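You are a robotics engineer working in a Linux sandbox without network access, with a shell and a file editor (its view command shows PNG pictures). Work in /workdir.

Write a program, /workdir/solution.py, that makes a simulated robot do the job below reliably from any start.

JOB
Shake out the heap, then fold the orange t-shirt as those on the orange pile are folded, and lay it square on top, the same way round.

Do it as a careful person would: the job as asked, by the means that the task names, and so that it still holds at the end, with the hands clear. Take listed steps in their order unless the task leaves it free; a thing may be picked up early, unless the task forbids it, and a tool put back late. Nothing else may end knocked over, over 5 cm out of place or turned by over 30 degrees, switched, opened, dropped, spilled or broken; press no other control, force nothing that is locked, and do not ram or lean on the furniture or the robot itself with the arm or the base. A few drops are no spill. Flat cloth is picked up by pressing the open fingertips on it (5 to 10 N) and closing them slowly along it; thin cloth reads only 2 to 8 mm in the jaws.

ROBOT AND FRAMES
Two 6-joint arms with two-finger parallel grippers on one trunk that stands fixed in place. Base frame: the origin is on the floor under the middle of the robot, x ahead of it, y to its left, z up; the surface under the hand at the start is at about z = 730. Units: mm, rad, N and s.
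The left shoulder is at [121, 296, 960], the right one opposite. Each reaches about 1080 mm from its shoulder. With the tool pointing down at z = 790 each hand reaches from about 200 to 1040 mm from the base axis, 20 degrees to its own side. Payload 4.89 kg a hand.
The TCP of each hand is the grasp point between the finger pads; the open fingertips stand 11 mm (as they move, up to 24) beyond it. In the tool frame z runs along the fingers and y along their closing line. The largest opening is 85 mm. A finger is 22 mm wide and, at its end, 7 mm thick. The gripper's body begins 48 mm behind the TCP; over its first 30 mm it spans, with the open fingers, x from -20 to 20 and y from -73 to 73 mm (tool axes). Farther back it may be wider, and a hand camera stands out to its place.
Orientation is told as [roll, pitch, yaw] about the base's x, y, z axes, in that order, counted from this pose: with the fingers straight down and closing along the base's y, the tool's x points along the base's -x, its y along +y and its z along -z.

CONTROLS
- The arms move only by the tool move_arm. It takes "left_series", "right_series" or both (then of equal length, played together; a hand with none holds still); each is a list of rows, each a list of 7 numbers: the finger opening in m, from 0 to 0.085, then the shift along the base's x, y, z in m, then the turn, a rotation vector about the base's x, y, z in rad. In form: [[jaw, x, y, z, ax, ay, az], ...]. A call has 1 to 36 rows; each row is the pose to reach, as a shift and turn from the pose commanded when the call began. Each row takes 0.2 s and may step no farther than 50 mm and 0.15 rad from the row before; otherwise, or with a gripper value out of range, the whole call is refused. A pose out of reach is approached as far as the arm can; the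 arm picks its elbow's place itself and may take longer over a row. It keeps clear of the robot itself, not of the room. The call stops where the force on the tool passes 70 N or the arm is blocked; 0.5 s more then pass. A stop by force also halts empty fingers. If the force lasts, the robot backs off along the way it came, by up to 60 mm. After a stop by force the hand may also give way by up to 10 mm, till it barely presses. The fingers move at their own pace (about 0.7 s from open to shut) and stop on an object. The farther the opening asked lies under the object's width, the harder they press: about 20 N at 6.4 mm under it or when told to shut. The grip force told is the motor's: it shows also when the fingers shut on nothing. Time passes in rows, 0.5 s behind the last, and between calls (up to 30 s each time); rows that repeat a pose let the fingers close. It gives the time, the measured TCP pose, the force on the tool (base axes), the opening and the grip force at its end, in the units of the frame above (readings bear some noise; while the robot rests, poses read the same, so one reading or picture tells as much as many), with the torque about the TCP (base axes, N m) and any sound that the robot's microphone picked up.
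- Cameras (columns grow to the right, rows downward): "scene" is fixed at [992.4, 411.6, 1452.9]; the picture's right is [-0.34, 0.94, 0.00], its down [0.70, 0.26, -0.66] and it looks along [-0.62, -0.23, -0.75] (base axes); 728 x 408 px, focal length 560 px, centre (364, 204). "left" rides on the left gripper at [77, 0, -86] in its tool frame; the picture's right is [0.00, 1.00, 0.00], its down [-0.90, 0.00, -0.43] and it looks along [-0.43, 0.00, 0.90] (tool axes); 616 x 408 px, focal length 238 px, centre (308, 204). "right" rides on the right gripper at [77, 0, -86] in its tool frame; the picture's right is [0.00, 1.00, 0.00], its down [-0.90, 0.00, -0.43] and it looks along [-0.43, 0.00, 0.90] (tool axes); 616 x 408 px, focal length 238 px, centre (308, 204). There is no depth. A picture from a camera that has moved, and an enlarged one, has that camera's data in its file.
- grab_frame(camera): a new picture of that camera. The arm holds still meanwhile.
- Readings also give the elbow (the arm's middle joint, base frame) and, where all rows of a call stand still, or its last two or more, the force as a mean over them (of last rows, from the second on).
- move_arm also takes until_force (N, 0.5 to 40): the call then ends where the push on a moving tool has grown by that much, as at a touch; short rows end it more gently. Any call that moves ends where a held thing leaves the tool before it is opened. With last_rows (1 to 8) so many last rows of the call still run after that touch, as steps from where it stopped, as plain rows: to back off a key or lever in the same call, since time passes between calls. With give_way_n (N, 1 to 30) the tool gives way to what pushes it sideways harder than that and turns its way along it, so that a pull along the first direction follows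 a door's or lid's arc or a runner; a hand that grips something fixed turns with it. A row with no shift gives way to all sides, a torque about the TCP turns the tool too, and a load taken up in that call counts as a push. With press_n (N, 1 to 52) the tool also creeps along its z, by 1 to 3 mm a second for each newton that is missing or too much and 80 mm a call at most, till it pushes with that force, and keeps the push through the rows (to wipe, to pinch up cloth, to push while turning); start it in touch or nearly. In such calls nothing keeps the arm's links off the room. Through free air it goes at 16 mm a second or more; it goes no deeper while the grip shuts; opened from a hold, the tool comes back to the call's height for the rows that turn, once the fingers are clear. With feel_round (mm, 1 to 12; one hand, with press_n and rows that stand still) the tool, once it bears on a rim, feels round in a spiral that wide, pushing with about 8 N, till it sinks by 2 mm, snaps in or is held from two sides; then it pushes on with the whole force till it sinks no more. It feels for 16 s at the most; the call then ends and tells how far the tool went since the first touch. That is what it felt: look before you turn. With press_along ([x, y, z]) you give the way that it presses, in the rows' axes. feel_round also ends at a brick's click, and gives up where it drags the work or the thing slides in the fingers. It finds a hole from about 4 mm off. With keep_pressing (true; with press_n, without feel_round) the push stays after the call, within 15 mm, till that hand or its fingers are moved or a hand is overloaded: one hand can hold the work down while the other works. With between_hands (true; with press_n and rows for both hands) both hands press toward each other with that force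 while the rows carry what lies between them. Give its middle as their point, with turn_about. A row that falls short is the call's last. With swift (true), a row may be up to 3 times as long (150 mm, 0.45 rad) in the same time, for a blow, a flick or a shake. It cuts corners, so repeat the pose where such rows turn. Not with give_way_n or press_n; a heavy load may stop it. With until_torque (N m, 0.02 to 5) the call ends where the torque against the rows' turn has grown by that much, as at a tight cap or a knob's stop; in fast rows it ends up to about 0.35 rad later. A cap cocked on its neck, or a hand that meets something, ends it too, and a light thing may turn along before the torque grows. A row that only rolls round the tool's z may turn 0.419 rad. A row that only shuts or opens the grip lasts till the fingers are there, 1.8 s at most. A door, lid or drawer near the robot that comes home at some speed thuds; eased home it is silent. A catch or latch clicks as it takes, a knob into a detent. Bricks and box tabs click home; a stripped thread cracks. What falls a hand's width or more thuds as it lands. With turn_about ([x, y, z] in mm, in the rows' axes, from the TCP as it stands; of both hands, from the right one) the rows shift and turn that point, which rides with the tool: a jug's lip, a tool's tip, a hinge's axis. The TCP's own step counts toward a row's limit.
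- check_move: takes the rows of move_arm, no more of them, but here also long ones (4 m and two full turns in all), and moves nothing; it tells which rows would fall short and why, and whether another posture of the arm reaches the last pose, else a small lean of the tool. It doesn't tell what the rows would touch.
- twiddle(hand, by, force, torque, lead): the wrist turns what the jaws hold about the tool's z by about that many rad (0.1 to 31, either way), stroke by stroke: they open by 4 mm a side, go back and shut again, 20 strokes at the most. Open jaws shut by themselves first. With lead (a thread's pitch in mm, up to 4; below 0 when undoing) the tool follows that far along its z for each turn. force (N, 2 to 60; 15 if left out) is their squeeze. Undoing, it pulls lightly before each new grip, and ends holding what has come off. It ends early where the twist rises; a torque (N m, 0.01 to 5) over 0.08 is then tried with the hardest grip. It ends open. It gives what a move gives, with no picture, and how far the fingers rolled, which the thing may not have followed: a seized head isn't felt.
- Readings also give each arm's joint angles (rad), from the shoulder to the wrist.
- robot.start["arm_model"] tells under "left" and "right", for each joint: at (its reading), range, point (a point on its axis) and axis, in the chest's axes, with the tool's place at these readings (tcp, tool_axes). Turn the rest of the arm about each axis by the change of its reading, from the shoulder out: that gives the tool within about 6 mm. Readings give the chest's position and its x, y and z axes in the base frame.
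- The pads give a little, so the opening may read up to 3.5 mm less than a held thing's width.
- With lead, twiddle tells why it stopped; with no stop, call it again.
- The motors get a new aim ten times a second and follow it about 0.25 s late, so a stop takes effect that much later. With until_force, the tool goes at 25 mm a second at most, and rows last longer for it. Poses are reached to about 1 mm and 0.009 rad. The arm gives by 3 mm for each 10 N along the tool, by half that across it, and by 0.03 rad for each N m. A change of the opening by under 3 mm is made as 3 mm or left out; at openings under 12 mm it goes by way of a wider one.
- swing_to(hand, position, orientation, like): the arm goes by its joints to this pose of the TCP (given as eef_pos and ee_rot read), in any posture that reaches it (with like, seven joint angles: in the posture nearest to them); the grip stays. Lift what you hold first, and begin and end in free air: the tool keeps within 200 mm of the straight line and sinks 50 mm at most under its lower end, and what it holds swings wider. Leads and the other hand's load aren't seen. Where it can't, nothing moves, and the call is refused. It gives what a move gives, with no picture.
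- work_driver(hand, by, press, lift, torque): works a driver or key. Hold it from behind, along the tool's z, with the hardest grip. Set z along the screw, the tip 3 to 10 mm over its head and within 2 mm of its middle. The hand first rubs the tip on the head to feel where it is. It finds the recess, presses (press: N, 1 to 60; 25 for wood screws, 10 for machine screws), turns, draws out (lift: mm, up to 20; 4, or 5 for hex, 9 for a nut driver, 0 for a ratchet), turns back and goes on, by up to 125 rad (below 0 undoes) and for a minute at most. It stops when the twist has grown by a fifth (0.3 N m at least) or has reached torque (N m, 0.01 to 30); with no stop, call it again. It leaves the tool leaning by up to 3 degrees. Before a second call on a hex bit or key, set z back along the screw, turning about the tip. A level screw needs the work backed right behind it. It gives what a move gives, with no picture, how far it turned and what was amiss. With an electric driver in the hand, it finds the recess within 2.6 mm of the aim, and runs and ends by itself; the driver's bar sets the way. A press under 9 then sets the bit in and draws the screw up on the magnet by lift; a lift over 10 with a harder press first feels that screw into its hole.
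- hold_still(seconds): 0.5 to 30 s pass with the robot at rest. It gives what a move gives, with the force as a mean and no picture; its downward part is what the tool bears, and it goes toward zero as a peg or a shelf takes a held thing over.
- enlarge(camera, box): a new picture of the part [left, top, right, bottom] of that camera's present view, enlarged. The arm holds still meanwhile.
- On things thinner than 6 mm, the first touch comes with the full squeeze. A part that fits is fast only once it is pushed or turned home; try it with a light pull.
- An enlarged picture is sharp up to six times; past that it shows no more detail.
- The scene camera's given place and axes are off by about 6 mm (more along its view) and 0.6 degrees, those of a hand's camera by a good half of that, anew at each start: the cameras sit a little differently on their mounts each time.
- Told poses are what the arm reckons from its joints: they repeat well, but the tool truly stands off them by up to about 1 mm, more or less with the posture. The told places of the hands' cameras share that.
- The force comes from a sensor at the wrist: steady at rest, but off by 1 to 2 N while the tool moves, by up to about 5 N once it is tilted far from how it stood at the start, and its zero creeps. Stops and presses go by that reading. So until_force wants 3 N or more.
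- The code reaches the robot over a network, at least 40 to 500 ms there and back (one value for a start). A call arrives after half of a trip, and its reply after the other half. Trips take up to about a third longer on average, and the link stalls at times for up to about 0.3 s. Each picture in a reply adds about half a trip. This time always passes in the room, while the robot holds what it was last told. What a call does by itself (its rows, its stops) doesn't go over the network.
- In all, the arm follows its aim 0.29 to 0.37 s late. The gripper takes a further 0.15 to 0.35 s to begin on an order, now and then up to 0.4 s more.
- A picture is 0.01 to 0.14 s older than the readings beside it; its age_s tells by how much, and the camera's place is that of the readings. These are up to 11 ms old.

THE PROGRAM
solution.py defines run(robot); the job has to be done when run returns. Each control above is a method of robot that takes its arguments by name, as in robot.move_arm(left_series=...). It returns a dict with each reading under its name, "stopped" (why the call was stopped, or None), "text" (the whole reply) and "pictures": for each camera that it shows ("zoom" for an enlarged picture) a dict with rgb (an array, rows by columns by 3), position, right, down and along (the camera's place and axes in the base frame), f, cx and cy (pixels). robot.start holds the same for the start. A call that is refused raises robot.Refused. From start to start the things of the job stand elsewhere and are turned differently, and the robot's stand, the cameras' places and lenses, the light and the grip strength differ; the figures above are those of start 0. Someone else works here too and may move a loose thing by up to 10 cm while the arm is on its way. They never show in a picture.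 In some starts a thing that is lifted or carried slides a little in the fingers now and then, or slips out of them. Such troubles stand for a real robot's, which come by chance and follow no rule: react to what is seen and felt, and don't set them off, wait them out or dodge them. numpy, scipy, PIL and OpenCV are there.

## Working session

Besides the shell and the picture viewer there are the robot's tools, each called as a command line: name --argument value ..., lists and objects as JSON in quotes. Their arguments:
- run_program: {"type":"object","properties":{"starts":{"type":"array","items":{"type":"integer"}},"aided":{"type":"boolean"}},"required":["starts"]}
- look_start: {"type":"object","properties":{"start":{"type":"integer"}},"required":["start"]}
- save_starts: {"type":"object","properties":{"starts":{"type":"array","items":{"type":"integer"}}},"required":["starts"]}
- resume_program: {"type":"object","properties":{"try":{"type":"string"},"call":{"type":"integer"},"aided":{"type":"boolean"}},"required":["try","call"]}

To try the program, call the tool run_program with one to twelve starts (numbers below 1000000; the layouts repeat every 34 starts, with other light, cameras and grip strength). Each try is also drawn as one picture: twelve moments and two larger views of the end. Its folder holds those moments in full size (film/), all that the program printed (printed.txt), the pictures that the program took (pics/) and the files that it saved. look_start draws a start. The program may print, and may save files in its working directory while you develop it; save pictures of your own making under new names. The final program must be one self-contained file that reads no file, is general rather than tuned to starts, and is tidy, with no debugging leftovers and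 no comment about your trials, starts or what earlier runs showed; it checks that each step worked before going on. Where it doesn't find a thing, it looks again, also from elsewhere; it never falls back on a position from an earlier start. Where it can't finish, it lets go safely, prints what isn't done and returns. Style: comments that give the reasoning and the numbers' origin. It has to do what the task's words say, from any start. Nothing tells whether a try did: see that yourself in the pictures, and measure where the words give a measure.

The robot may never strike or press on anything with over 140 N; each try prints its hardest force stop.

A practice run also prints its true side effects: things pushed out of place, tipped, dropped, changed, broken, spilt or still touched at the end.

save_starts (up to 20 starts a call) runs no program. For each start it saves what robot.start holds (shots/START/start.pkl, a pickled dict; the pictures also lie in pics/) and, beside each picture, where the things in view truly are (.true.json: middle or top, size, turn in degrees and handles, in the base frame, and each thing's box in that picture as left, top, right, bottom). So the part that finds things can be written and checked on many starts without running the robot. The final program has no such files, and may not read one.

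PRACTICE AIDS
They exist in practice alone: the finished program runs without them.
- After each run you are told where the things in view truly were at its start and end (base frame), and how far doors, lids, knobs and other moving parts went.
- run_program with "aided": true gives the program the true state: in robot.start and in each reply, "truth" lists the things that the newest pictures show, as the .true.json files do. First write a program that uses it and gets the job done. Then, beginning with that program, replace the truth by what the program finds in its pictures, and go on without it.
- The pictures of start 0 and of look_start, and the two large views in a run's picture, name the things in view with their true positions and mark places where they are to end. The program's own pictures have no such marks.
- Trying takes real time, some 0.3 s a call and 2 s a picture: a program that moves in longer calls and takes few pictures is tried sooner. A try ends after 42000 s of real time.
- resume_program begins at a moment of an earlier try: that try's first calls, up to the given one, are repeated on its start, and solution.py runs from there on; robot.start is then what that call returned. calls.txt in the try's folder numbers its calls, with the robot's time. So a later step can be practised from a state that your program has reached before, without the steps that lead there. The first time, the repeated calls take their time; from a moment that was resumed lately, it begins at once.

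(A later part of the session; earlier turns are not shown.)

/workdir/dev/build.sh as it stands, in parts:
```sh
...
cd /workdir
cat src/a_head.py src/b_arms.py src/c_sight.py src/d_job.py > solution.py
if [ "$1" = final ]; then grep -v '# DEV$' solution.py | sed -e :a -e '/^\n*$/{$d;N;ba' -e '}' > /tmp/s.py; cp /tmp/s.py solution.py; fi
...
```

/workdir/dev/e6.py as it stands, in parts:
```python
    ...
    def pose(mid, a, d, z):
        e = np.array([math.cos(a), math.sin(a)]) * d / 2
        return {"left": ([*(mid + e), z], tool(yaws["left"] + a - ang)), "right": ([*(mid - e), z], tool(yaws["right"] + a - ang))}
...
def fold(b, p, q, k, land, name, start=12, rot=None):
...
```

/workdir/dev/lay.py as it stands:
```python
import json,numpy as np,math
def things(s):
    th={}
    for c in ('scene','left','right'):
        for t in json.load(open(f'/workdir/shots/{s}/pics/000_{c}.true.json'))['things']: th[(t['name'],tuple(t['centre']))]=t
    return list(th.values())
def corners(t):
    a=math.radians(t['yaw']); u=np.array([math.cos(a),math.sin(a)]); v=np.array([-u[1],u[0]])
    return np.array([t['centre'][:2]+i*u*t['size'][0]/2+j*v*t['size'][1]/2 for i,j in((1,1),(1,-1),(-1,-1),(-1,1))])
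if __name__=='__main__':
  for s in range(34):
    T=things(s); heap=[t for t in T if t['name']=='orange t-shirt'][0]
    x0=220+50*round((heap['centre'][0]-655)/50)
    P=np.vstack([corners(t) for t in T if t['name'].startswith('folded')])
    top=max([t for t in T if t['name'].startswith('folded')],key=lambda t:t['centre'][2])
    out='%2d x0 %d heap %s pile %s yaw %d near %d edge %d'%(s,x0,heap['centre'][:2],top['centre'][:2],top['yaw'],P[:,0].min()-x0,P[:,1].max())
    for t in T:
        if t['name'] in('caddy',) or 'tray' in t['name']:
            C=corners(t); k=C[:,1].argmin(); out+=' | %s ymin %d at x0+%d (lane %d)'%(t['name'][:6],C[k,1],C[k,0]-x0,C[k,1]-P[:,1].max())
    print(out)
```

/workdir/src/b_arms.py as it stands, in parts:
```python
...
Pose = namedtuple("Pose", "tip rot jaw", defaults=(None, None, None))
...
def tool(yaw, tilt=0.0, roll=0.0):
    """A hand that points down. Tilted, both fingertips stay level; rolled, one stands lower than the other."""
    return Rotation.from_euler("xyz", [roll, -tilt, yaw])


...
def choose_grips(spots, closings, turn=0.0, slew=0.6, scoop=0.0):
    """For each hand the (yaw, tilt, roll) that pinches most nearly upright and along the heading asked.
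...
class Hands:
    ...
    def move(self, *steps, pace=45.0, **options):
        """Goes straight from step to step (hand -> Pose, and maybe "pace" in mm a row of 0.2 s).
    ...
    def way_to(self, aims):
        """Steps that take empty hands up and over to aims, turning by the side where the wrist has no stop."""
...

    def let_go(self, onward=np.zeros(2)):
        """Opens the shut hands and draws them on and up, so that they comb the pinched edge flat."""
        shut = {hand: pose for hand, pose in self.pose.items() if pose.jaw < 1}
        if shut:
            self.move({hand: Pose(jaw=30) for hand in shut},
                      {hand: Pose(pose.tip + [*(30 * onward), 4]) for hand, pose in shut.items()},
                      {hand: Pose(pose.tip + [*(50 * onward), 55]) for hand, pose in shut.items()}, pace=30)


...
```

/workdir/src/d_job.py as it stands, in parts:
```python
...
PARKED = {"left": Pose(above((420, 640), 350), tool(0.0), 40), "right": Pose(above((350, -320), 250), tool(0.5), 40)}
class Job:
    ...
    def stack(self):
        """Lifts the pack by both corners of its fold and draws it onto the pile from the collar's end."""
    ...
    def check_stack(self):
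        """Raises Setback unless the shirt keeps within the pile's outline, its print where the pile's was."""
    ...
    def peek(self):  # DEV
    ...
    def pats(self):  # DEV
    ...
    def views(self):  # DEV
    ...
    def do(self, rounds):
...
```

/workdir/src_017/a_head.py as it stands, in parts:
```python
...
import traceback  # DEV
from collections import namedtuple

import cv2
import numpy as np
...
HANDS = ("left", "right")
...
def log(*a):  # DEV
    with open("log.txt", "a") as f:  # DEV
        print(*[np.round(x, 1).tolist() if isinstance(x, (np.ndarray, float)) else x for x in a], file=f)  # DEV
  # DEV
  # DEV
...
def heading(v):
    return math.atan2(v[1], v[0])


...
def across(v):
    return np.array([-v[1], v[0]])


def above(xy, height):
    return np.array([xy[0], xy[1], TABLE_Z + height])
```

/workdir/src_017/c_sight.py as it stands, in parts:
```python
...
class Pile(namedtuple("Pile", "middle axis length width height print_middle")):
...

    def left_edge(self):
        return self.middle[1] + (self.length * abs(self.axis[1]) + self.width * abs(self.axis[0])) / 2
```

```bash
cd /workdir; sed -n 290,560p src/d_job.py
```

```text
        idle = [hand for hand in HANDS if hand not in holding]
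        try:
            self.hands.move({hand: Pose(jaw=40) for hand in idle}, {}, {},
                            {hand: Pose(above(pose.tip, max(pose.tip[2] - TABLE_Z, 110)))
                             for hand, pose in self.hands.pose.items()})
            if holding:
                self.hands.move(*self.hands.way_to({hand: PARKED[hand] for hand in idle}))
                self.lay_long(holding[0])
        except Setback:
            self.hands.let_go()
            return False
        return bool(holding)

    # ------------------------------------------------------------ folding

    def fold_width(self):
        """The folds open a little while the pack hangs, by 10 mm where it is held and 25 mm at its ends."""
        return self.pile.width - 16

    def crease_grips(self, shirt, corners, collar, axis):
        """Spots and grips at both ends of the fold line on the table's right, if they can be reached."""
        half = self.fold_width() / 2
        inner, outer = sorted(corners, key=lambda corner: -corner[1])
        along, side = unit(outer - inner), across(axis) * -np.sign(across(axis)[1])
        up = across(along) * np.sign(across(along) @ axis)
        # At the hem, front and back are not sewn together and may end 10 mm apart: the pinch has to take both.
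        spots = {"left": shirt.edge_at(collar + half * side, axis) - 13 * axis,
                 "right": shirt.edge_at((inner + outer) / 2 + half * along, -up) + 22 * up}
        turn = wrap(math.pi / 2 - heading(spots["left"] - spots["right"]))
        grips = abs(axis[0]) > 0.8 and choose_grips(spots, {"left": heading(side), "right": heading(along)}, turn, 0.4)
        return (spots, grips) if grips else None

    def fold_first_side(self, shirt, corners, collar, axis):
        """Lifts the shirt along that line and lays it on its face, collar to the left; gives the way it was drawn."""
        spots, grips = self.crease_grips(shirt, corners, collar, axis)
        log("CREASE", spots, grips)  # DEV
        self.hands.pinch(spots, grips, 40)
        span = Span(self.hands, grips)
        span.gap += 8  # a slack line would hang in swags, which lie down as pleats
        way = AHEAD if axis[0] < 0 else -AHEAD  # where the print faces after the turn
        edge = self.pile.left_edge()
        # The hem needs a finger's room beside the pile, and the left hand 30 mm beside what ends the lane.
        hem_hand = edge + np.clip(self.wall - edge - 416, 34, 54)
        end = np.array([min(self.near + 405, 700) if way[0] > 0 else 460, hem_hand + span.gap / 2])
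        hang = SLEEVE_REACH + self.fold_width() / 2
        middle = np.array([np.clip(end[0] - way[0] * hang, 430, 660), end[1]])
        self.draw_down(span, end, way, hang - 5, 70, span.hoist(middle, hang + 70, 150) + shakes(
            lambda height: span.at(middle, height), hang + 70, 70, 1))
        return way

    def fold_second_side(self, way):
        """Folds the free side over by its sleeve and its hem corner, until nothing lies outside the fold line."""
        for attempt in range(3):
            shirt = self.look()
            ys = np.arange(shirt.rim[:, 1].min() + 50, shirt.rim[:, 1].max() - 60, 10)
            crease = np.array([shirt.edge_at(np.array([0.0, y]), way) for y in ys])
            if len(crease) < 25 or shirt.face_up:
                raise Setback("the shirt does not lie flat on its face")
            line = np.polyfit(ys, crease[:, 0], 1)
            up = unit([line[0], 1])
            free = across(up) * way[0]
            origin = np.array([np.polyval(line, ys[0]), ys[0]])
            along, side = (shirt.rim - origin) @ up, (shirt.rim - origin) @ free
            length, along = np.ptp(along), along - along.min()
            fold = self.fold_width()
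            log("side: length", length, "crease", side.min(), np.std(crease[:, 0] - np.polyval(line, ys)), "out hem", (side - fold)[along < 120].max(), "out sleeve", (side - fold)[along > 200].max())  # DEV
            if side.min() < -15 or length < SHIRT_LENGTH - 12:
                raise Setback("the first fold is not straight")
            if side[along < 120].max() > (SHIRT_WIDTH + fold) / 2 + 30:
                raise Setback("front and back have come apart at the hem")
            spots, ends = {}, {}
            for hand, part, lead, inset in (("right", along < 120, -1.0, 9 * up - 6 * free),
                                            ("left", along > 200, 0.0, -12 * up - 12 * free)):
                if (side - fold)[part].max() > 16:
                    k = np.argmax(np.where(part & (side - fold > 12), side + lead * along, -np.inf))
                    spots[hand] = shirt.edge_at(shirt.rim[k] + inset, free) - 9 * free
                    ends[hand] = spots[hand] - 2 * free * max((spots[hand] - origin) @ free - fold - 4, 12)
            if not spots:
                return shirt
            grips = attempt < 2 and choose_grips(spots, dict.fromkeys(spots, heading(free)))
            if not grips:
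                break
            log("SIDE", spots, ends)  # DEV
            self.hands.pinch(spots, grips, 36)
            self.hands.carry(*self.arch(spots, ends, 12, 0.42), {}, pace=32)
            self.hands.let_go(0.5 * -free)
        raise Setback("the second side stays unfolded")

    @staticmethod
    def arch(starts, ends, landing, rise):
        """Steps of a fold. Under a roof of up to 45 degrees the cloth hangs plumb and doesn't pull on what lies."""
        return [{hand: Pose(above(start + share * (ends[hand] - start),
                                  4 + share * (landing - 4) + lift * rise * distance(start, ends[hand])))
                 for hand, start in starts.items()}
                for share, lift in ((0.1, 0.3), (0.4, 0.93), (0.6, 0.93), (0.9, 0.3), (1, 0))]

    @staticmethod
    def end_spots(shirt, middle, up, depth, inset):
        """Spots at both corners of the end that up points away from, the far one first."""
        along, side = (shirt.points - middle) @ up, (shirt.points - middle) @ across(up)
        sides = np.percentile(side[abs(along - along.min() - 30) < 18], (1, 99)) + (inset, -inset)
        return [shirt.edge_at(middle + offset * across(up), -up) + depth * up for offset in sides]

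    def fold_in_half(self, strip):
        """Folds the hem up to the collar."""
        middle, up, length, width, filled = strip.box(LEFT)
        spots = dict(zip(HANDS, self.end_spots(strip, middle, up, 12, 15)))
        grips = choose_grips(spots, dict.fromkeys(HANDS, heading(up)), slew=0.4)
        log("HALF", length, width, filled, spots, grips)  # DEV
        if not grips:
            raise Setback("the hem lies out of reach")
        self.hands.pinch(spots, grips, 40, 10)
        # The inner finger takes the cloth 32 mm from the hem and draws the strip back by 20 mm. The pack
        # is made 10 mm shorter than the pile: it gains as much when it is lifted by its fold.
        travel = 2 * (length - 32 - (self.pile.length - 10))
        starts = {hand: self.hands.pose[hand].tip[:2] for hand in HANDS}
        # Where the right hand would not reach the collar, the strip is first drawn toward it.
        pull = next(pull for pull in range(0, 300, 10)
                    if distance(starts["right"] + (travel - pull) * up, BASE["right"][:2]) < 1030)
        steps = self.arch({hand: start - pull * up for hand, start in starts.items()},
                          {hand: start + (travel - pull) * up for hand, start in starts.items()}, 24, 0.42)
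        if pull:
            # Dragged from 160 mm up, the strip doesn't rub on the pile; its sag (a catenary) takes up 76 mm.
            steps[:1] = [{hand: Pose(above(start + shift * up, height)) for hand, start in starts.items()}
                         for shift, height in ((max(18 - pull, 0), 60), (76 - pull, 160))]
        log("travel", travel, "pull", pull)  # DEV
        self.hands.carry(*steps, {}, pace=38)
        self.hands.let_go(0.5 * up)

    # ------------------------------------------------------------ stacking

    def stack(self):
        """Lifts the pack by both corners of its fold and draws it onto the pile from the collar's end."""
        self.pile = self.measure_pile(self.pile) or self.pile
        pack = self.look(14)
        pile = self.pile
        middle, up, length, width, filled = pack.box(LEFT)
        log("PACK", length, width, filled)  # DEV
        if abs(length - pile.length) > 24 or width > pile.width + 14 or filled < 0.85:
            raise Setback("the pack is not square")
        # The pinch must take all eight layers, to hold the flaps in. So the hands are rolled: one finger
        # stands on the table outside the fold, the other on the pack, 18 mm higher.
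        spots = self.end_spots(pack, middle, up, 12, 23)
        turn = wrap(heading(pile.axis) - heading(-up))
        spots = dict(zip(HANDS, spots if turn > 0 else spots[::-1]))
        grips = choose_grips(spots, dict.fromkeys(HANDS, heading(up)), turn, 0.2, scoop=0.35)
        if not grips:
            raise Setback("the pack lies out of reach")
        log("pack spots", spots, grips)  # DEV
        self.hands.pinch(spots, grips, 52, 12)
        self.over_pile = True
        span = Span(self.hands, grips)
        span.gap += 5
        angle = heading(across(pile.axis) * np.sign(pile.axis[0]))
        hang = length + 14

        def at(along, height):
            return span.at(pile.middle + along * pile.axis, pile.height + height, angle, 0.4 * pile.axis)

        # The collar first hangs behind the pile's edge and is drawn up over it, so that it can't curl under.
        beyond, end = pile.length / 2 + 30, 25 - pile.length / 2
        steps = span.hoist(pile.middle + beyond * pile.axis, pile.height + hang + 35, hang + 25, angle)
        self.hands.carry(*steps[:-1], at(beyond, hang + 35), {}, {}, pace=40)
        pickle.dump(self.robot.grab_frame(camera="scene")["pictures"]["scene"], open("hang%02d.pkl" % self.shots, "wb"))  # DEV
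        self.hands.calls += 1  # DEV
        self.hands.carry(at(beyond, hang - 18), at(beyond - 50, hang - 25), at(end + 70, 110), at(end + 20, 35),
                         dict(at(end, 16), pace=15), {}, pace=30)
        self.hands.let_go(-pile.axis)

    def check_stack(self):
        """Raises Setback unless the shirt keeps within the pile's outline, its print where the pile's was."""
        pile = self.pile
        found = self.outlines(self.pile_picture(pile), pile.height + 12)
        if not found or not found[0].face_up:
            raise Setback("no print shows on the pile")
        shirt, frame = found[0], np.array([pile.axis, across(pile.axis)])
        rim = (shirt.rim - pile.middle) @ frame.T
        overhang = np.array([rim.max(0), -rim.min(0)]) - np.array([pile.length, pile.width]) / 2
        shift = frame @ (shirt.print.mean(0) - pile.print_middle)
        sides = rim[abs(rim[:, 0]) < pile.length / 2 - 30, 1]
        bulge = max(side.max() - np.median(side) for side in (sides[sides > 0], -sides[sides < 0]))
        log("FINAL overhang far, left, near, right", overhang.ravel(), "print shift", shift, "bulge", bulge, len(found[0].print) * 4)  # DEV
        self.views()  # DEV
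        self.pats()  # DEV
        # The job allows 25 mm in size and edges and 15 mm for what sticks out; 3 mm are left for the camera.
        if overhang.sum(0).max() > 22 or overhang.max() > 22 or abs(shift).max() > 30 or bulge > 14:
            raise Setback("the shirt does not lie square on the pile")

    def peek(self):  # DEV
        cam = self.robot.start["pictures"]["scene"] if "scene" in self.robot.start["pictures"] else self.robot.grab_frame(camera="scene")["pictures"]["scene"]  # DEV
        ray = (self.hands.pose["left"].tip + self.hands.pose["right"].tip) / 2 - cam["position"]  # DEV
        u, v = (int(cam[c] + cam["f"] * (ray @ cam[a]) / (ray @ cam["along"])) for c, a in (("cx", "right"), ("cy", "down")))  # DEV
        u, v = min(max(u, 100), 620), min(max(v, 60), 345)  # DEV
        views = [self.robot.enlarge(camera="scene", box=[u - 100, v - 56, u + 100, v + 56])["pictures"]["zoom"]["rgb"]]  # DEV
        views += [self.robot.enlarge(camera=hand, box=[208, 130, 408, 262])["pictures"]["zoom"]["rgb"] for hand in HANDS]  # DEV
        self.hands.calls += 3  # DEV
        pickle.dump(views, open("peek%02d.pkl" % self.shots, "wb"))  # DEV
  # DEV
    def pats(self):  # DEV
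        pile = self.pile  # DEV
        rot = tool(heading(pile.axis))  # DEV
        for force, places in ((4, (50, 15)), (12, (65, 35, 0))):  # DEV
            def at(along, height):  # DEV
                return {"left": Pose(above(pile.middle + along * pile.axis, pile.height + height), rot, 80)}  # DEV
            self.hands.move(*self.hands.way_to(at(places[0], 90)), at(places[0], 40))  # DEV
            for along in places:  # DEV
                self.hands.move({"left": Pose(above(self.hands.pose["left"].tip, pile.height + 42))}, at(along, 42))  # DEV
                self.hands.move(at(along, -8), pace=8, until_force=force)  # DEV
            self.hands.move({"left": Pose(above(self.hands.pose["left"].tip, pile.height + 60))})  # DEV
            self.pile_picture(pile)  # DEV
            self.views()  # DEV
  # DEV
    def views(self):  # DEV
        views = [self.robot.grab_frame(camera="scene")["pictures"]["scene"]["rgb"]]  # DEV
        self.hands.calls += 1  # DEV
        for yaw, xy in ((-math.pi / 2 + 0.1, (30, 270)), (math.pi, (290, 0))):  # DEV
            try:  # DEV
                rot = tool(yaw + math.pi, 0.25) if False else tool(math.atan2(-xy[1], -xy[0]) + math.pi, 0.0)  # DEV
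                rot = tool(math.atan2(-xy[1], -xy[0]), 0.2)  # DEV
                tip = above(self.pile.middle + xy, 330) - rot.apply([-77, 0, 86 + TIP])  # DEV
                if Arm("left", tip, rot).room > 0 and abs(Arm("left", tip, rot).roll) < 2.9:  # DEV
                    self.hands.move(*self.hands.way_to({"left": Pose(tip, rot, 85)}))  # DEV
                    views.append(self.robot.enlarge(camera="left", box=[158, 60, 458, 259])["pictures"]["zoom"]["rgb"])  # DEV
                    self.hands.calls += 1  # DEV
            except Setback:  # DEV
                pass  # DEV
        pickle.dump(views, open("views%02d.pkl" % self.shots, "wb"))  # DEV
  # DEV
    def start_over(self):
        """Brings the shirt of a spoilt fold back to the lane, from the hands or from the pile."""
        laid_out = self.put_down()
        if self.over_pile and not laid_out:
            spots = {"left": self.pile.middle - 50 * self.pile.axis}
            try:
                self.hands.pinch(spots, choose_grips(spots, {"left": 0.0}), 40, self.pile.height + 20)
                self.lay_long("left")
                laid_out = True
            except Setback:
                laid_out = self.put_down()
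        self.over_pile = False
        return "one" if laid_out else None

    def do(self, rounds):
        self.survey()
        last = None
        for rounds_left in reversed(range(rounds)):
            try:
                way = self.fold_first_side(*self.shake_out(last))
                self.fold_in_half(self.fold_second_side(way))
                self.stack()
                return self.check_stack()
            except Setback as setback:
                log("ROUND", setback)  # DEV
                if not rounds_left:
                    raise
                print("Starting over:", setback)
                last = self.start_over()


def run(robot):
    job = Job(robot)
    try:
        job.do(rounds=1)
    except (Setback, robot.Refused) as setback:
        log("SETBACK", traceback.format_exc())  # DEV
        job.put_down()
        print("Not done: the shirt is not folded neatly on the pile, because", setback)
    except Exception:  # DEV
        log(traceback.format_exc())  # DEV
```

```bash
cd /workdir; ls runs/019* | head -40; for d in runs/019*/*/ runs/019*; do [ -f $d/log.txt ] && { echo $d; grep -n -A22 FINAL $d/log.txt | cut -c1-200; }; done | head -170
```

```text
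runs/019_start169:
calls.txt
film
film.png
hang13.pkl
log.txt
p01.pkl
p02.pkl
p03.pkl
p04.pkl
p05.pkl
p06.pkl
p07.pkl
p08.pkl
p09.pkl
p10.pkl
p11.pkl
p12.pkl
p13.pkl
p14.pkl
p15.pkl
pics
printed.txt
solution.py
views14.pkl
views15.pkl

runs/019_start171:
calls.txt
film
film.png
hang14.pkl
log.txt
p01.pkl
p02.pkl
p03.pkl
p04.pkl
p05.pkl
p06.pkl
p07.pkl
runs/019_start169
102:FINAL overhang far, left, near, right [11.1, 15.0, 3.9, 17.3] print shift [15.9, 16.1] bulge 11.2 5580
103-  call 75 t=186.8 dt=3.3 real 5  l [617.0, 193.0, 964.0] o=85.3
104-  call 77 t=189.2 dt=2.4 real 4  l [648.0, 19.0, 806.0] o=80.5
105-  call 78 t=190.4 dt=1.2 real 2  l [648.0, 19.0, 809.0] o=80.5
106-  call 79 t=192.9 dt=2.5 real 50 stopped in row 7 (left hand): the force on the tool changed by as much as was asked; the c l [650.0, 18.0, 774.0] o=80.5 [0.2, -1.2, 1.9]
107-  call 80 t=194.1 dt=1.2 real 24  l [613.0, 20.0, 812.0] o=80.5
108-  call 81 t=196.7 dt=2.6 real 51 stopped in row 7 (left hand): the force on the tool changed by as much as was asked; the c l [613.0, 20.0, 773.0] o=80.5 [0.0, -0.3, 2.8]
109-  call 82 t=197.8 dt=1.1 real 24  l [613.0, 20.0, 830.0] o=80.5
110-  call 83 t=200.4 dt=2.6 real 5  l [598.0, 43.0, 1137.0] o=85.3 r [350.0, -320.0, 976.0] o=39.7
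111-picture 15 [([[640.0, 65.0, 773.0], [644.0, -63.0, 774.0], [653.0, 51.0, 783.0], [644.0, -33.0, 790.0]], [713.0, 36.0, 773.0], 0.29, 809.0)]
112-  call 86 t=203.5 dt=3.1 real 5  l [618.0, 194.0, 967.0] o=85.3
113-  call 88 t=205.9 dt=2.4 real 5  l [663.0, 19.0, 810.0] o=80.5
114-  call 89 t=207.1 dt=1.2 real 2  l [664.0, 19.0, 812.0] o=80.5
115-  call 90 t=209.8 dt=2.7 real 36  l [664.0, 18.0, 767.0] o=81.3 [0.2, -0.4, 9.9]
116-  call 91 t=211.0 dt=1.2 real 24 stopped in row 3 (left hand): the held thing left the tool; the commanded pose is now the  l [634.0, 20.0, 807.0] o=80.5
117-ROUND stopped in row 3 (left hand): the held thing left the tool; the commanded pose is now the measured one
118-SETBACK Traceback (most recent call last):
119-  File "solution.py", line 1048, in run
120-    job.do(rounds=1)
121-    ~~~~~~^^^^^^^^^^
122-  File "solution.py", line 1036, in do
123-    return self.check_stack()
124-           ~~~~~~~~~~~~~~~~^^
runs/019_start171
110:FINAL overhang far, left, near, right [1.0, 1.0, 15.4, 9.0] print shift [0.6, 2.6] bulge 6.5 6208
111-  call 81 t=220.5 dt=3.5 real 5  l [623.0, 252.0, 965.0] o=85.1
112-  call 83 t=223.3 dt=2.8 real 4  l [653.0, 83.0, 808.0] o=80.3
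113-  call 84 t=224.5 dt=1.2 real 2  l [653.0, 83.0, 810.0] o=80.3
114-  call 85 t=227.2 dt=2.7 real 35 stopped in row 7 (left hand): the force on the tool changed by as much as was asked; the c l [654.0, 82.0, 771.0] o=80.3 [0.3, 0.0, 2.8]
115-  call 86 t=228.4 dt=1.2 real 20  l [619.0, 80.0, 811.0] o=80.3
116-  call 87 t=231.1 dt=2.7 real 32 stopped in row 7 (left hand): the force on the tool changed by as much as was asked; the c l [620.0, 79.0, 773.0] o=80.7 [-0.6, -0.3, 3.1]
117-  call 88 t=232.2 dt=1.1 real 23  l [620.0, 79.0, 830.0] o=80.3
118-  call 89 t=234.8 dt=2.6 real 5  l [605.0, 102.0, 1137.0] o=85.1 r [350.0, -320.0, 977.0] o=40.0
119-picture 16 [([[657.0, 100.0, 774.0], [671.0, 17.0, 775.0], [634.0, 118.0, 783.0], [645.0, 20.0, 792.0]], [704.0, 89.0, 773.0], 0.27, 806.0)]
120-  call 92 t=238.2 dt=3.4 real 6  l [624.0, 252.0, 967.0] o=85.1
121-  call 94 t=240.8 dt=2.6 real 4  l [669.0, 84.0, 810.0] o=80.3
122-  call 95 t=241.9 dt=1.1 real 2  l [669.0, 84.0, 812.0] o=80.3
123-  call 96 t=244.7 dt=2.8 real 32  l [669.0, 84.0, 765.0] o=81.8 [-0.4, -0.6, 10.1]
124-  call 97 t=246.0 dt=1.3 real 29 stopped in row 3 (left hand): the held thing left the tool; the commanded pose is now the  l [641.0, 82.0, 809.0] o=80.3
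125-ROUND stopped in row 3 (left hand): the held thing left the tool; the commanded pose is now the measured one
126-SETBACK Traceback (most recent call last):
127-  File "solution.py", line 1048, in run
128-    job.do(rounds=1)
129-    ~~~~~~^^^^^^^^^^
130-  File "solution.py", line 1036, in do
131-    return self.check_stack()
132-           ~~~~~~~~~~~~~~~~^^
runs/019_start176
102:FINAL overhang far, left, near, right [-0.9, 1.3, 10.6, 4.3] print shift [3.7, 4.1] bulge 5.3 6084
103-  call 75 t=223.6 dt=4.6 real 6  l [655.0, 123.0, 964.0] o=84.8
104-  call 77 t=227.0 dt=3.4 real 5  l [685.0, -59.0, 807.0] o=80.0
105-  call 78 t=228.4 dt=1.4 real 3  l [685.0, -59.0, 809.0] o=80.0
106-  call 79 t=231.3 dt=2.9 real 39 stopped in row 7 (left hand): the force on the tool changed by as much as was asked; the c l [685.0, -58.0, 772.0] o=80.0 [0.5, -0.1, 1.6]
107-  call 80 t=232.8 dt=1.5 real 28  l [651.0, -53.0, 812.0] o=80.0
108-  call 81 t=235.8 dt=3.0 real 37 stopped in row 7 (left hand): the force on the tool changed by as much as was asked; the c l [652.0, -53.0, 775.0] o=80.0 [-1.0, 0.5, 1.0]
109-  call 82 t=237.4 dt=1.6 real 30  l [651.0, -53.0, 830.0] o=80.0
110-  call 83 t=239.7 dt=2.3 real 4  l [636.0, -27.0, 1138.0] o=83.2 r [351.0, -320.0, 976.0] o=40.4
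111-picture 15 [([[687.0, -51.0, 775.0], [679.0, -109.0, 773.0], [681.0, -23.0, 786.0], [673.0, -119.0, 788.0]], [740.0, -72.0, 773.0], 0.26, 807.0)]
112-  call 86 t=244.4 dt=4.7 real 6  l [656.0, 123.0, 967.0] o=83.2
113-  call 88 t=247.8 dt=3.4 real 5  l [700.0, -61.0, 811.0] o=80.0
114-  call 89 t=249.4 dt=1.6 real 3  l [700.0, -61.0, 813.0] o=80.0
115-  call 90 t=252.5 dt=3.1 real 42  l [701.0, -62.0, 767.0] o=81.6 [-0.9, 0.1, 8.6]
116-  call 91 t=254.2 dt=1.7 real 38 stopped in row 3 (left hand): the held thing left the tool; the commanded pose is now the  l [671.0, -55.0, 808.0] o=80.0
117-ROUND stopped in row 3 (left hand): the held thing left the tool; the commanded pose is now the measured one
118-SETBACK Traceback (most recent call last):
119-  File "solution.py", line 1048, in run
120-    job.do(rounds=1)
121-    ~~~~~~^^^^^^^^^^
122-  File "solution.py", line 1036, in do
123-    return self.check_stack()
124-           ~~~~~~~~~~~~~~~~^^
runs/019_start183
102:FINAL overhang far, left, near, right [3.9, 6.4, 10.8, -0.8] print shift [10.7, 5.0] bulge 7.4 6592
103-  call 75 t=196.7 dt=3.7 real 6  l [598.0, 233.0, 965.0] o=85.2
104-  call 77 t=199.1 dt=2.4 real 5  l [771.0, 60.0, 964.0] o=85.2
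105-  call 79 t=202.6 dt=3.5 real 7  l [628.0, 51.0, 807.0] o=81.2
106-  call 80 t=203.9 dt=1.3 real 3  l [628.0, 51.0, 809.0] o=81.2
107-  call 81 t=206.6 dt=2.7 real 41 stopped in row 7 (left hand): the force on the tool changed by as much as was asked; the c l [628.0, 51.0, 772.0] o=79.6 [0.9, 0.6, 1.9]
108-  call 82 t=207.9 dt=1.3 real 20  l [594.0, 57.0, 812.0] o=79.6
109-  call 83 t=210.6 dt=2.7 real 36 stopped in row 7 (left hand): the force on the tool changed by as much as was asked; the c l [595.0, 56.0, 776.0] o=79.6 [-0.1, 0.5, 1.5]
110-  call 84 t=211.8 dt=1.2 real 22  l [594.0, 57.0, 829.0] o=79.6
111-  call 85 t=213.9 dt=2.1 real 3  l [579.0, 82.0, 1137.0] o=85.2 r [349.0, -319.0, 977.0] o=40.0
112-picture 15 [([[647.0, 89.0, 773.0], [622.0, -1.0, 773.0], [605.0, 113.0, 780.0], [611.0, -16.0, 794.0]], [687.0, 35.0, 773.0], 0.26, 806.0)]
113-  call 88 t=217.4 dt=3.5 real 5  l [598.0, 233.0, 967.0] o=85.2
114-  call 90 t=219.8 dt=2.4 real 4  l [772.0, 59.0, 966.0] o=85.2
115-  call 92 t=223.3 dt=3.5 real 6  l [643.0, 48.0, 809.0] o=81.2
116-  call 93 t=224.6 dt=1.3 real 2  l [643.0, 48.0, 811.0] o=81.2
117-  call 94 t=228.2 dt=3.6 real 52 stopped in row 7 (left hand): the force on the tool changed by as much as was asked; the c l [644.0, 47.0, 767.0] o=78.8 [0.4, -0.3, 4.9]
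118-  call 95 t=230.2 dt=2.0 real 35  l [613.0, 54.0, 809.0] o=80.8
119-  call 96 t=233.2 dt=3.0 real 58 stopped in row 7 (left hand): the force on the tool changed by as much as was asked; the c l [613.0, 53.0, 771.0] o=80.8 [0.3, 0.2, 5.7]
120-  call 97 t=234.4 dt=1.2 real 29 stopped in row 2 (left hand): the held thing left the tool; the commanded pose is now the  l [580.0, 60.0, 809.0] o=80.0
121-ROUND stopped in row 2 (left hand): the held thing left the tool; the commanded pose is now the measured one
122-SETBACK Traceback (most recent call last):
123-  File "solution.py", line 1048, in run
124-    job.do(rounds=1)
runs/019_start195
110:FINAL overhang far, left, near, right [-4.4, -2.9, 19.4, -2.5] print shift [-10.8, -0.1] bulge 3.4 5944
111-  call 81 t=201.6 dt=3.0 real 5  l [680.0, 90.0, 965.0] o=84.8
112-  call 83 t=204.0 dt=2.4 real 4  l [709.0, -96.0, 807.0] o=79.9
113-  call 84 t=205.0 dt=1.0 real 2  l [709.0, -96.0, 809.0] o=79.9
114-  call 85 t=207.7 dt=2.7 real 38 stopped in row 7 (left hand): the force on the tool changed by as much as was asked; the c l [709.0, -96.0, 768.0] o=79.9 [-0.5, 0.4, 3.2]
115-  call 86 t=208.8 dt=1.1 real 19  l [675.0, -87.0, 812.0] o=79.9
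116-  call 87 t=211.4 dt=2.6 real 37 stopped in row 7 (left hand): the force on the tool changed by as much as was asked; the c l [675.0, -87.0, 771.0] o=80.5 [-0.1, 0.9, 3.4]
117-  call 88 t=212.5 dt=1.1 real 19  l [675.0, -87.0, 828.0] o=79.9
118-  call 89 t=214.6 dt=2.1 real 4  l [661.0, -60.0, 1137.0] o=84.8 r [350.0, -320.0, 976.0] o=40.0
119-picture 16 [([[720.0, -74.0, 774.0], [700.0, -130.0, 776.0], [680.0, -15.0, 780.0], [652.0, -150.0, 790.0]], [746.0, -109.0, 773.0], 0.25, 808.0)]
120-  call 92 t=217.4 dt=2.8 real 5  l [680.0, 90.0, 966.0] o=84.8
121-  call 94 t=219.7 dt=2.3 real 4  l [724.0, -100.0, 808.0] o=79.9
122-  call 95 t=220.8 dt=1.1 real 2  l [724.0, -99.0, 811.0] o=79.9
123-  call 96 t=223.4 dt=2.6 real 25  l [724.0, -99.0, 764.0] o=80.8 [-1.4, 1.3, 7.8]
124-  call 97 t=224.7 dt=1.3 real 19  l [695.0, -91.0, 808.0] o=79.9
125-  call 98 t=227.5 dt=2.8 real 40 stopped in row 7 (left hand): the force on the tool changed by as much as was asked; the c l [696.0, -92.0, 769.0] o=80.5 [-0.7, 1.0, 4.2]
126-  call 99 t=228.5 dt=1.0 real 20  l [660.0, -83.0, 810.0] o=79.9
127-  call 100 t=231.3 dt=2.8 real 54 stopped in row 7 (left hand): the force on the tool changed by as much as was asked; the c l [660.0, -84.0, 771.0] o=80.8 [-1.0, 1.4, 5.7]
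128-  call 101 t=232.4 dt=1.1 real 24  l [661.0, -84.0, 827.0] o=79.9
129-  call 102 t=234.3 dt=1.9 real 5  l [660.0, -60.0, 1136.0] o=84.8 r [350.0, -320.0, 977.0] o=40.0
130-picture 17 [([[720.0, -75.0, 773.0], [700.0, -129.0, 776.0], [680.0, -15.0, 780.0], [653.0, -151.0, 790.0]], [747.0, -110.0, 773.0], 0.25, 808.0)]
131-  call 105 t=237.2 dt=2.9 real 5  l [680.0, 91.0, 965.0] o=84.8
runs/019_start202
111:FINAL overhang far, left, near, right [-2.9, 12.8, 18.3, 6.7] print shift [-7.1, 3.6] bulge 7.2 6044
112-  call 81 t=211.2 dt=3.9 real 6  l [583.0, 86.0, 965.0] o=85.3
113-  call 83 t=213.9 dt=2.7 real 4  l [613.0, -102.0, 807.0] o=80.2
114-  call 84 t=215.2 dt=1.3 real 2  l [613.0, -101.0, 809.0] o=80.2
115-  call 85 t=218.0 dt=2.8 real 36 stopped in row 7 (left hand): the force on the tool changed by as much as was asked; the c l [613.0, -102.0, 770.0] o=80.9 [0.6, -0.3, 2.6]
116-  call 86 t=219.2 dt=1.2 real 20  l [579.0, -91.0, 811.0] o=80.2
117-  call 87 t=222.1 dt=2.9 real 35 stopped in row 7 (left hand): the force on the tool changed by as much as was asked; the c l [579.0, -92.0, 771.0] o=80.9 [0.1, 0.6, 2.8]
118-  call 88 t=223.3 dt=1.2 real 21  l [579.0, -92.0, 829.0] o=80.2
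119-  call 89 t=226.4 dt=3.1 real 5  l [564.0, -65.0, 1137.0] o=85.3 r [349.0, -321.0, 976.0] o=40.5
120-picture 16 [([[633.0, -57.0, 773.0], [610.0, -138.0, 776.0], [570.0, -52.0, 780.0], [590.0, -132.0, 785.0]], [657.0, -117.0, 773.0], 0.29, 808.0)]
121-  call 92 t=229.8 dt=3.4 real 5  l [584.0, 86.0, 967.0] o=85.3
122-  call 94 t=232.6 dt=2.8 real 5  l [627.0, -105.0, 809.0] o=80.2
123-  call 95 t=233.9 dt=1.3 real 2  l [627.0, -106.0, 811.0] o=80.2
124-  call 96 t=236.7 dt=2.8 real 28  l [628.0, -106.0, 765.0] o=81.9 [-1.4, 1.0, 10.8]
125-  call 97 t=238.1 dt=1.4 real 20 stopped in row 3 (left hand): the held thing left the tool; the commanded pose is now the  l [599.0, -97.0, 807.0] o=80.2
126-ROUND stopped in row 3 (left hand): the held thing left the tool; the commanded pose is now the measured one
127-SETBACK Traceback (most recent call last):
128-  File "solution.py", line 1048, in run
129-    job.do(rounds=1)
130-    ~~~~~~^^^^^^^^^^
131-  File "solution.py", line 1036, in do
132-    return self.check_stack()
133-           ~~~~~~~~~~~~~~~~^^
```

```bash
cd /workdir; rm -rf src_019; cp -r src src_019; python3 - <<'EOF'
import re
def sub(path, old, new):
    s = open(path).read()
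    assert s.count(old) == 1, (path, old, s.count(old))
    open(path, "w").write(s.replace(old, new))

d = "src/d_job.py"
s = open(d).read()
a = s.index("    def peek(self):  # DEV")
b = s.index("    def views(self):  # DEV")
open(d, "w").write(s[:a] + s[b:])
sub(d, "        self.pats()  # DEV\n", "")

# hem pinch with a scoop where the pile leaves room
sub(d, """        grips = choose_grips(spots, dict.fromkeys(HANDS, heading(up)), slew=0.4)
        log("HALF", length, width, filled, spots, grips)  # DEV
""", """        # Rolled, the outer finger reaches the table beside the strip and takes its lowest layer too. It leans
        # toward the pile then, as far as leaves 20 mm for the finger between the hem and the pile's top edge.
        room = min(self.pile.gap_to(spot - 12 * up) for spot in spots.values())
        scoop = np.clip((room - 20) / self.pile.height, 0, 0.2)
        grips = choose_grips(spots, dict.fromkeys(HANDS, heading(up)), slew=0.4, scoop=scoop)
        log("HALF", length, width, filled, "room", room, spots, grips)  # DEV
""")
sub(d, """        # is made 10 mm shorter than the pile: it gains as much when it is lifted by its fold.
        travel = 2 * (length - 32 - (self.pile.length - 10))
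""", """        # is made 14 mm shorter than the pile: it gains as much when it is lifted by its fold.
        travel = 2 * (length - 32 - (self.pile.length - 14))
""")
sub(d, """        log("travel", travel, "pull", pull)  # DEV
""", """        steps[0] = {hand: pose._replace(rot=tool(*grips[hand][:2])) for hand, pose in steps[0].items()}  # unrolled
        log("travel", travel, "pull", pull)  # DEV
""")
sub(d, "beyond, end = pile.length / 2 + 30, 25 - pile.length / 2", "beyond, end = pile.length / 2 + 30, 29 - pile.length / 2")
sub(d, """        self.hands.let_go(-pile.axis)

""", """        self.hands.let_go(-pile.axis, 44, 16)  # the fold swells to 30 mm, and the fingers must not drag it

    def pat_down(self):
        \"\"\"Two light touches with the open hand settle the loose collar end; 4 N leave no dent.\"\"\"
        pile = self.pile

        def at(along, height):
            tip = above(pile.middle + along * pile.axis, pile.height + height)
            return {"left": Pose(tip, tool(heading(pile.axis)), 80)}

        with suppress(Setback):  # what counts is the picture that follows
            self.hands.move(*self.hands.way_to({**at(50, 90), "right": PARKED["right"]}), at(50, 42))
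            for along, onward in ((50, [at(50, 42), at(15, 42)]), (15, [at(15, 60)])):
                self.hands.move(at(along, -8), pace=8, until_force=4)
                self.hands.move(*onward)

""")
sub(d, """                self.stack()
                return self.check_stack()""", """                self.stack()
                self.pat_down()
                return self.check_stack()""")
sub(d, "job.do(rounds=1)", "job.do(rounds=5)")

b = "src/b_arms.py"
sub(b, '''    def let_go(self, onward=np.zeros(2)):
        """Opens the shut hands and draws them on and up, so that they comb the pinched edge flat."""
        shut = {hand: pose for hand, pose in self.pose.items() if pose.jaw < 1}
        if shut:
            self.move({hand: Pose(jaw=30) for hand in shut},
                      {hand: Pose(pose.tip + [*(30 * onward), 4]) for hand, pose in shut.items()},''',
'''    def let_go(self, onward=np.zeros(2), jaw=30, rise=4):
        """Opens the shut hands and draws them on and up, so that they comb the pinched edge flat."""
        shut = {hand: pose for hand, pose in self.pose.items() if pose.jaw < 1}
        if shut:
            self.move({hand: Pose(jaw=jaw) for hand in shut},
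                      {hand: Pose(pose.tip + [*(30 * onward), rise]) for hand, pose in shut.items()},''')

c = "src/c_sight.py"
sub(c, """    def left_edge(self):""", """    def gap_to(self, point):
        offsets = abs(np.array([self.axis, across(self.axis)]) @ (point - self.middle))
        return np.linalg.norm(np.maximum(offsets - (self.length / 2, self.width / 2), 0))

    def left_edge(self):""")
sub("src/a_head.py", "from collections import namedtuple\n", "from collections import namedtuple\nfrom contextlib import suppress\n")
EOF
bash dev/build.sh; cat dev/build.sh; cat dev/t1.py
```

```text
1054 solution.py
#!/bin/bash
cd /workdir
cat src/a_head.py src/b_arms.py src/c_sight.py src/d_job.py > solution.py
if [ "$1" = final ]; then grep -v '# DEV$' solution.py | sed -e :a -e '/^\n*$/{$d;N;ba' -e '}' > /tmp/s.py; cp /tmp/s.py solution.py; fi
python3 -m py_compile solution.py && wc -l solution.py
import sys; sys.path.insert(0,'/workdir/dev')
import fake3 as F, os, time, numpy as np, traceback
m=F.load()
def trial(start,flip,face,verbose=False):
    os.makedirs('/tmp/fk%d'%os.getpid(),exist_ok=True); os.chdir('/tmp/fk%d'%os.getpid())
    if os.path.exists('log.txt'): os.remove('log.txt')
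    r=F.Fake(start,m); job=m.Job(r); out=[]
    def stage(tag,f,*a):
        r.tag=tag; r.maxlean=0; t=time.process_time(); c=r.s['clock']; res=f(*a)
        out.append('%s %.0fs cpu%.1f l%.1f'%(tag,r.s['clock']-c,time.process_time()-t,r.maxlean)); return res
    try:
        stage('survey',job.survey)
        sh=stage('look',job.look)
        stage('one',job.lay_by_one,sh,None)
        p=r.released['left']; d=m.unit([-390,-380])
        r.put([(0,10),(300,70),(400,60),(490,5),(420,-40),(330,-70),(0,-10)],p,d)
        sh=job.look(); tips=job.two_corners(sh,'one',0)
        ok=stage('two',job.lay_by_corners,sh,tips)
        assert ok,'two'
        mid=(r.released['left']+r.released['right'])/2
        # sleeves state: hem far
        r.put([(0,150),(253,156),(300,230),(335,235),(345,0),(335,-235),(300,-230),(253,-156),(0,-150)],mid+[335,0],(-1,0),face)
        sh=job.look(); corners,up=stage('hemfind',sh.hem)
        assert stage('hem',job.lay_by_hem,corners,up,not face),'hem'
        mid=(r.released['left']+r.released['right'])/2
        u=(-1,0) if mid[0]>600 else (1,0)
        r.put(F.TEE,mid,u,True)
        res=stage('flat',job.shake_out,'hem')
        way=stage('crease',job.fold_first_side,*res)
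        L,R=r.released['left'],r.released['right']
        s=way[0]  # free side lies toward -way
        # face down, collar +y; local b = across(up) = -x
        poly=[(0,-82*s),(400,-82*s),(427,-48*s),(417,0),(427,48*s),(386,130*s),(325,238*s),(245,195*s),(253,156*s),(0,156*s)]
        o=R+[-s*82,-22]
        r.put(poly,o,(0,1))
        strip=[(0,-82*s),(400,-82*s),(427,-48*s),(417,0),(427,48*s),(400,83*s),(0,83*s)]
        lg=job.hands.let_go
        def let_go(*a):
            lg(*a); r.put(strip,o+[-s*18,0],(0,1))
        job.hands.let_go=let_go
        sh=stage('side',job.fold_second_side,way)
        job.hands.let_go=lg
        stage('half',job.fold_in_half,sh)
        mid=(r.released['left']+r.released['right'])/2
        r.put([(0,83),(195,84),(213,48),(213,-48),(195,-84),(0,-83)],mid-[0,190],(0,1),False,14)
        stage('stack',job.stack)
        rel=r.released
        stage('views',job.views)
        out.append('rel %s'%np.round((rel['left']+rel['right'])/2-job.pile.middle))
    except Exception as e:
        out.append('FAIL '+r.tag+' '+repr(e)); 
        if not isinstance(e,(m.Setback,)): traceback.print_exc()
    print(start,'face',face,'| '.join(out),'T',round(r.s['clock']))
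    if verbose: os.system('grep -v "  call" log.txt | sed "s/np.float64//g" | cut -c1-260')
if __name__=='__main__':
    for s in map(int,sys.argv[2:]):
        for face in (True,False): trial(s,0,face,sys.argv[1]=='v')
```

```bash
cd /workdir; sed -i "s/        stage('views',job.views)/        stage('pat',job.pat_down)/" dev/t1.py; grep -n "def move_arm" -A60 dev/fake3.py | head -110; nproc
```

```text
25:    def move_arm(self, left_series=None, right_series=None, swift=False, **kw):
26-        self.n+=1
27-        S={'left':left_series,'right':right_series}; n=len(left_series or right_series)
28-        assert 1<=n<=36
29-        if left_series and right_series: assert len(left_series)==len(right_series)
30-        p0={h:np.array(self.s[h+'_eef_pos']) for h in S}; r0={h:Rot.from_euler('xyz',self.s[h+'_ee_rot']) for h in S}
31-        pp={h:np.zeros(3) for h in S}; pr={h:Rot.identity() for h in S}; prev={}; msgs=[]
32-        rel={}
33-        for i in range(n):
34-            A={}
35-            for h,ser in S.items():
36-                if ser:
37-                    row=ser[i]; assert 0<=row[0]<=0.085+1e-9,row
38-                    p=np.array(row[1:4])*1000; r=Rot.from_rotvec(row[4:])
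39-                    assert np.linalg.norm(p-pp[h])<=(150 if swift else 50),('step',np.linalg.norm(p-pp[h]))
40-                    assert (r*pr[h].inv()).magnitude()<=(0.45 if swift else 0.15),('turn',(r*pr[h].inv()).magnitude())
41-                    pp[h],pr[h]=p,r
42-                R=pr[h]*r0[h]; tip=p0[h]+pp[h]-24*R.apply([0,0,1.]); a=A[h]=self.sol.Arm(h,tip,R)
43-                if ser and i==0 and self.s[h+'_opening']==4 and ser[0][0]>0.01: rel[h]=tip[:2]
44-                if ser and (a.room<-8 or abs(a.roll)>2.95 or abs(a.roll-prev.get(h,a.roll))>2): msgs.append(('REACH',h,i,tip.round().tolist(),round(a.room),round(a.roll,2)))
45-                prev[h]=a.roll
46-                if ser: self.maxlean=max(getattr(self,'maxlean',0),math.acos(min(1,R.apply([0,0,1.])[2])))
47-            c=A['left'].clearance(A['right'])
48-            if c<-5:
49-                G=A['left'].gaps(A['right'])-np.maximum.outer(a.GAPS,a.GAPS)
50-                msgs.append(('HIT',i,round(c),[int(k) for k in np.unravel_index(G.argmin(),G.shape)],A['left'].links[10,1].round().tolist(),A['right'].links[10,1].round().tolist()))
51-        if rel: self.released=rel
52-        if msgs:
53-            self.problems.append((self.tag,msgs))
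54-            if self.verbose: print('   !!',self.tag,'call',self.n,len(msgs),'of',n,'rows;',msgs[0],msgs[len(msgs)//2] if len(msgs)>2 else '')
55-        for h,ser in S.items():
56-            if ser:
57-                if 'until_force' in kw:
58-                    pp[h]=np.array([0,0,772+24-p0[h][2]]) if pp[h][2]<-50 else pp[h]*0.3
59-                if 'press_n' in kw: pp[h]=pp[h]-[0,0,8]
60-                self.s[h+'_eef_pos']=list((p0[h]+pp[h]).round(1)); self.s[h+'_ee_rot']=list((pr[h]*r0[h]).as_euler('xyz')); self.s[h+'_opening']=max(ser[-1][0]*1000,4 if 'press_n' in kw or self.s[h+'_opening']==4 else 0)
61-        self.s['clock']+=n*0.2+0.8
62-        return self.reply()
63-    def render(self,box):
64-        R=Rot.from_euler('xyz',self.s['left_ee_rot']); M=R.as_matrix()@np.diag([-1,1,-1.])
65-        pos=np.array(self.s['left_eef_pos'])+M@[77,0,-86]
66-        k=616/(box[2]-box[0])
67-        c=dict(position=pos,right=M@[0,1,0],down=M@[-.903,0,-.43],along=M@[-.43,0,.903],f=238*k,cx=(308-box[0])*k,cy=(204-box[1])*k)
68-        im=np.zeros((408,616,3),np.uint8); im[:]=(110,80,55)
69-        def fill(P,h,col):
70-            r=np.c_[P,np.full(len(P),730+h)]-pos; z=r@c['along']
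71-            cv2.fillPoly(im,[(np.c_[c['cx']-.5+c['f']*(r@c['right'])/z,c['cy']-.5+c['f']*(r@c['down'])/z]*16).round().astype(np.int32)],col,cv2.LINE_AA,4)
72-        pile=sorted([t for t in self.T if t['name'].startswith('folded')],key=lambda t:t['centre'][2])
73-        yr=pile[0]['centre'][1]-150
74-        fill(np.array([(self.x0,yr),(self.x0+900,yr),(self.x0+900,1100),(self.x0,1100)]),0,(150,150,150))
75-        for t in self.T:
76-            if t['name']=='caddy': fill(lay.corners(t),20,(20,20,20))
77-        for t in pile: fill(lay.corners(dict(t,size=[180,215])),t['centre'][2]-730+8,(220,120,60))
78-        a=math.radians(t['yaw']+90); fill(place([(-60,45),(10,45),(10,-45),(-60,-45)],t['centre'][:2],(math.cos(a),math.sin(a))),42,(235,235,230))
79-        for P,h,col in self.shirt: fill(np.array(P),h,col)
80-        c['rgb']=im
81-        return c
82-    def grab_frame(self, camera):
83-        self.n+=1
84-        return self.reply(pictures={camera:{'rgb':None}})
85-    def enlarge(self,camera,box):
2
```

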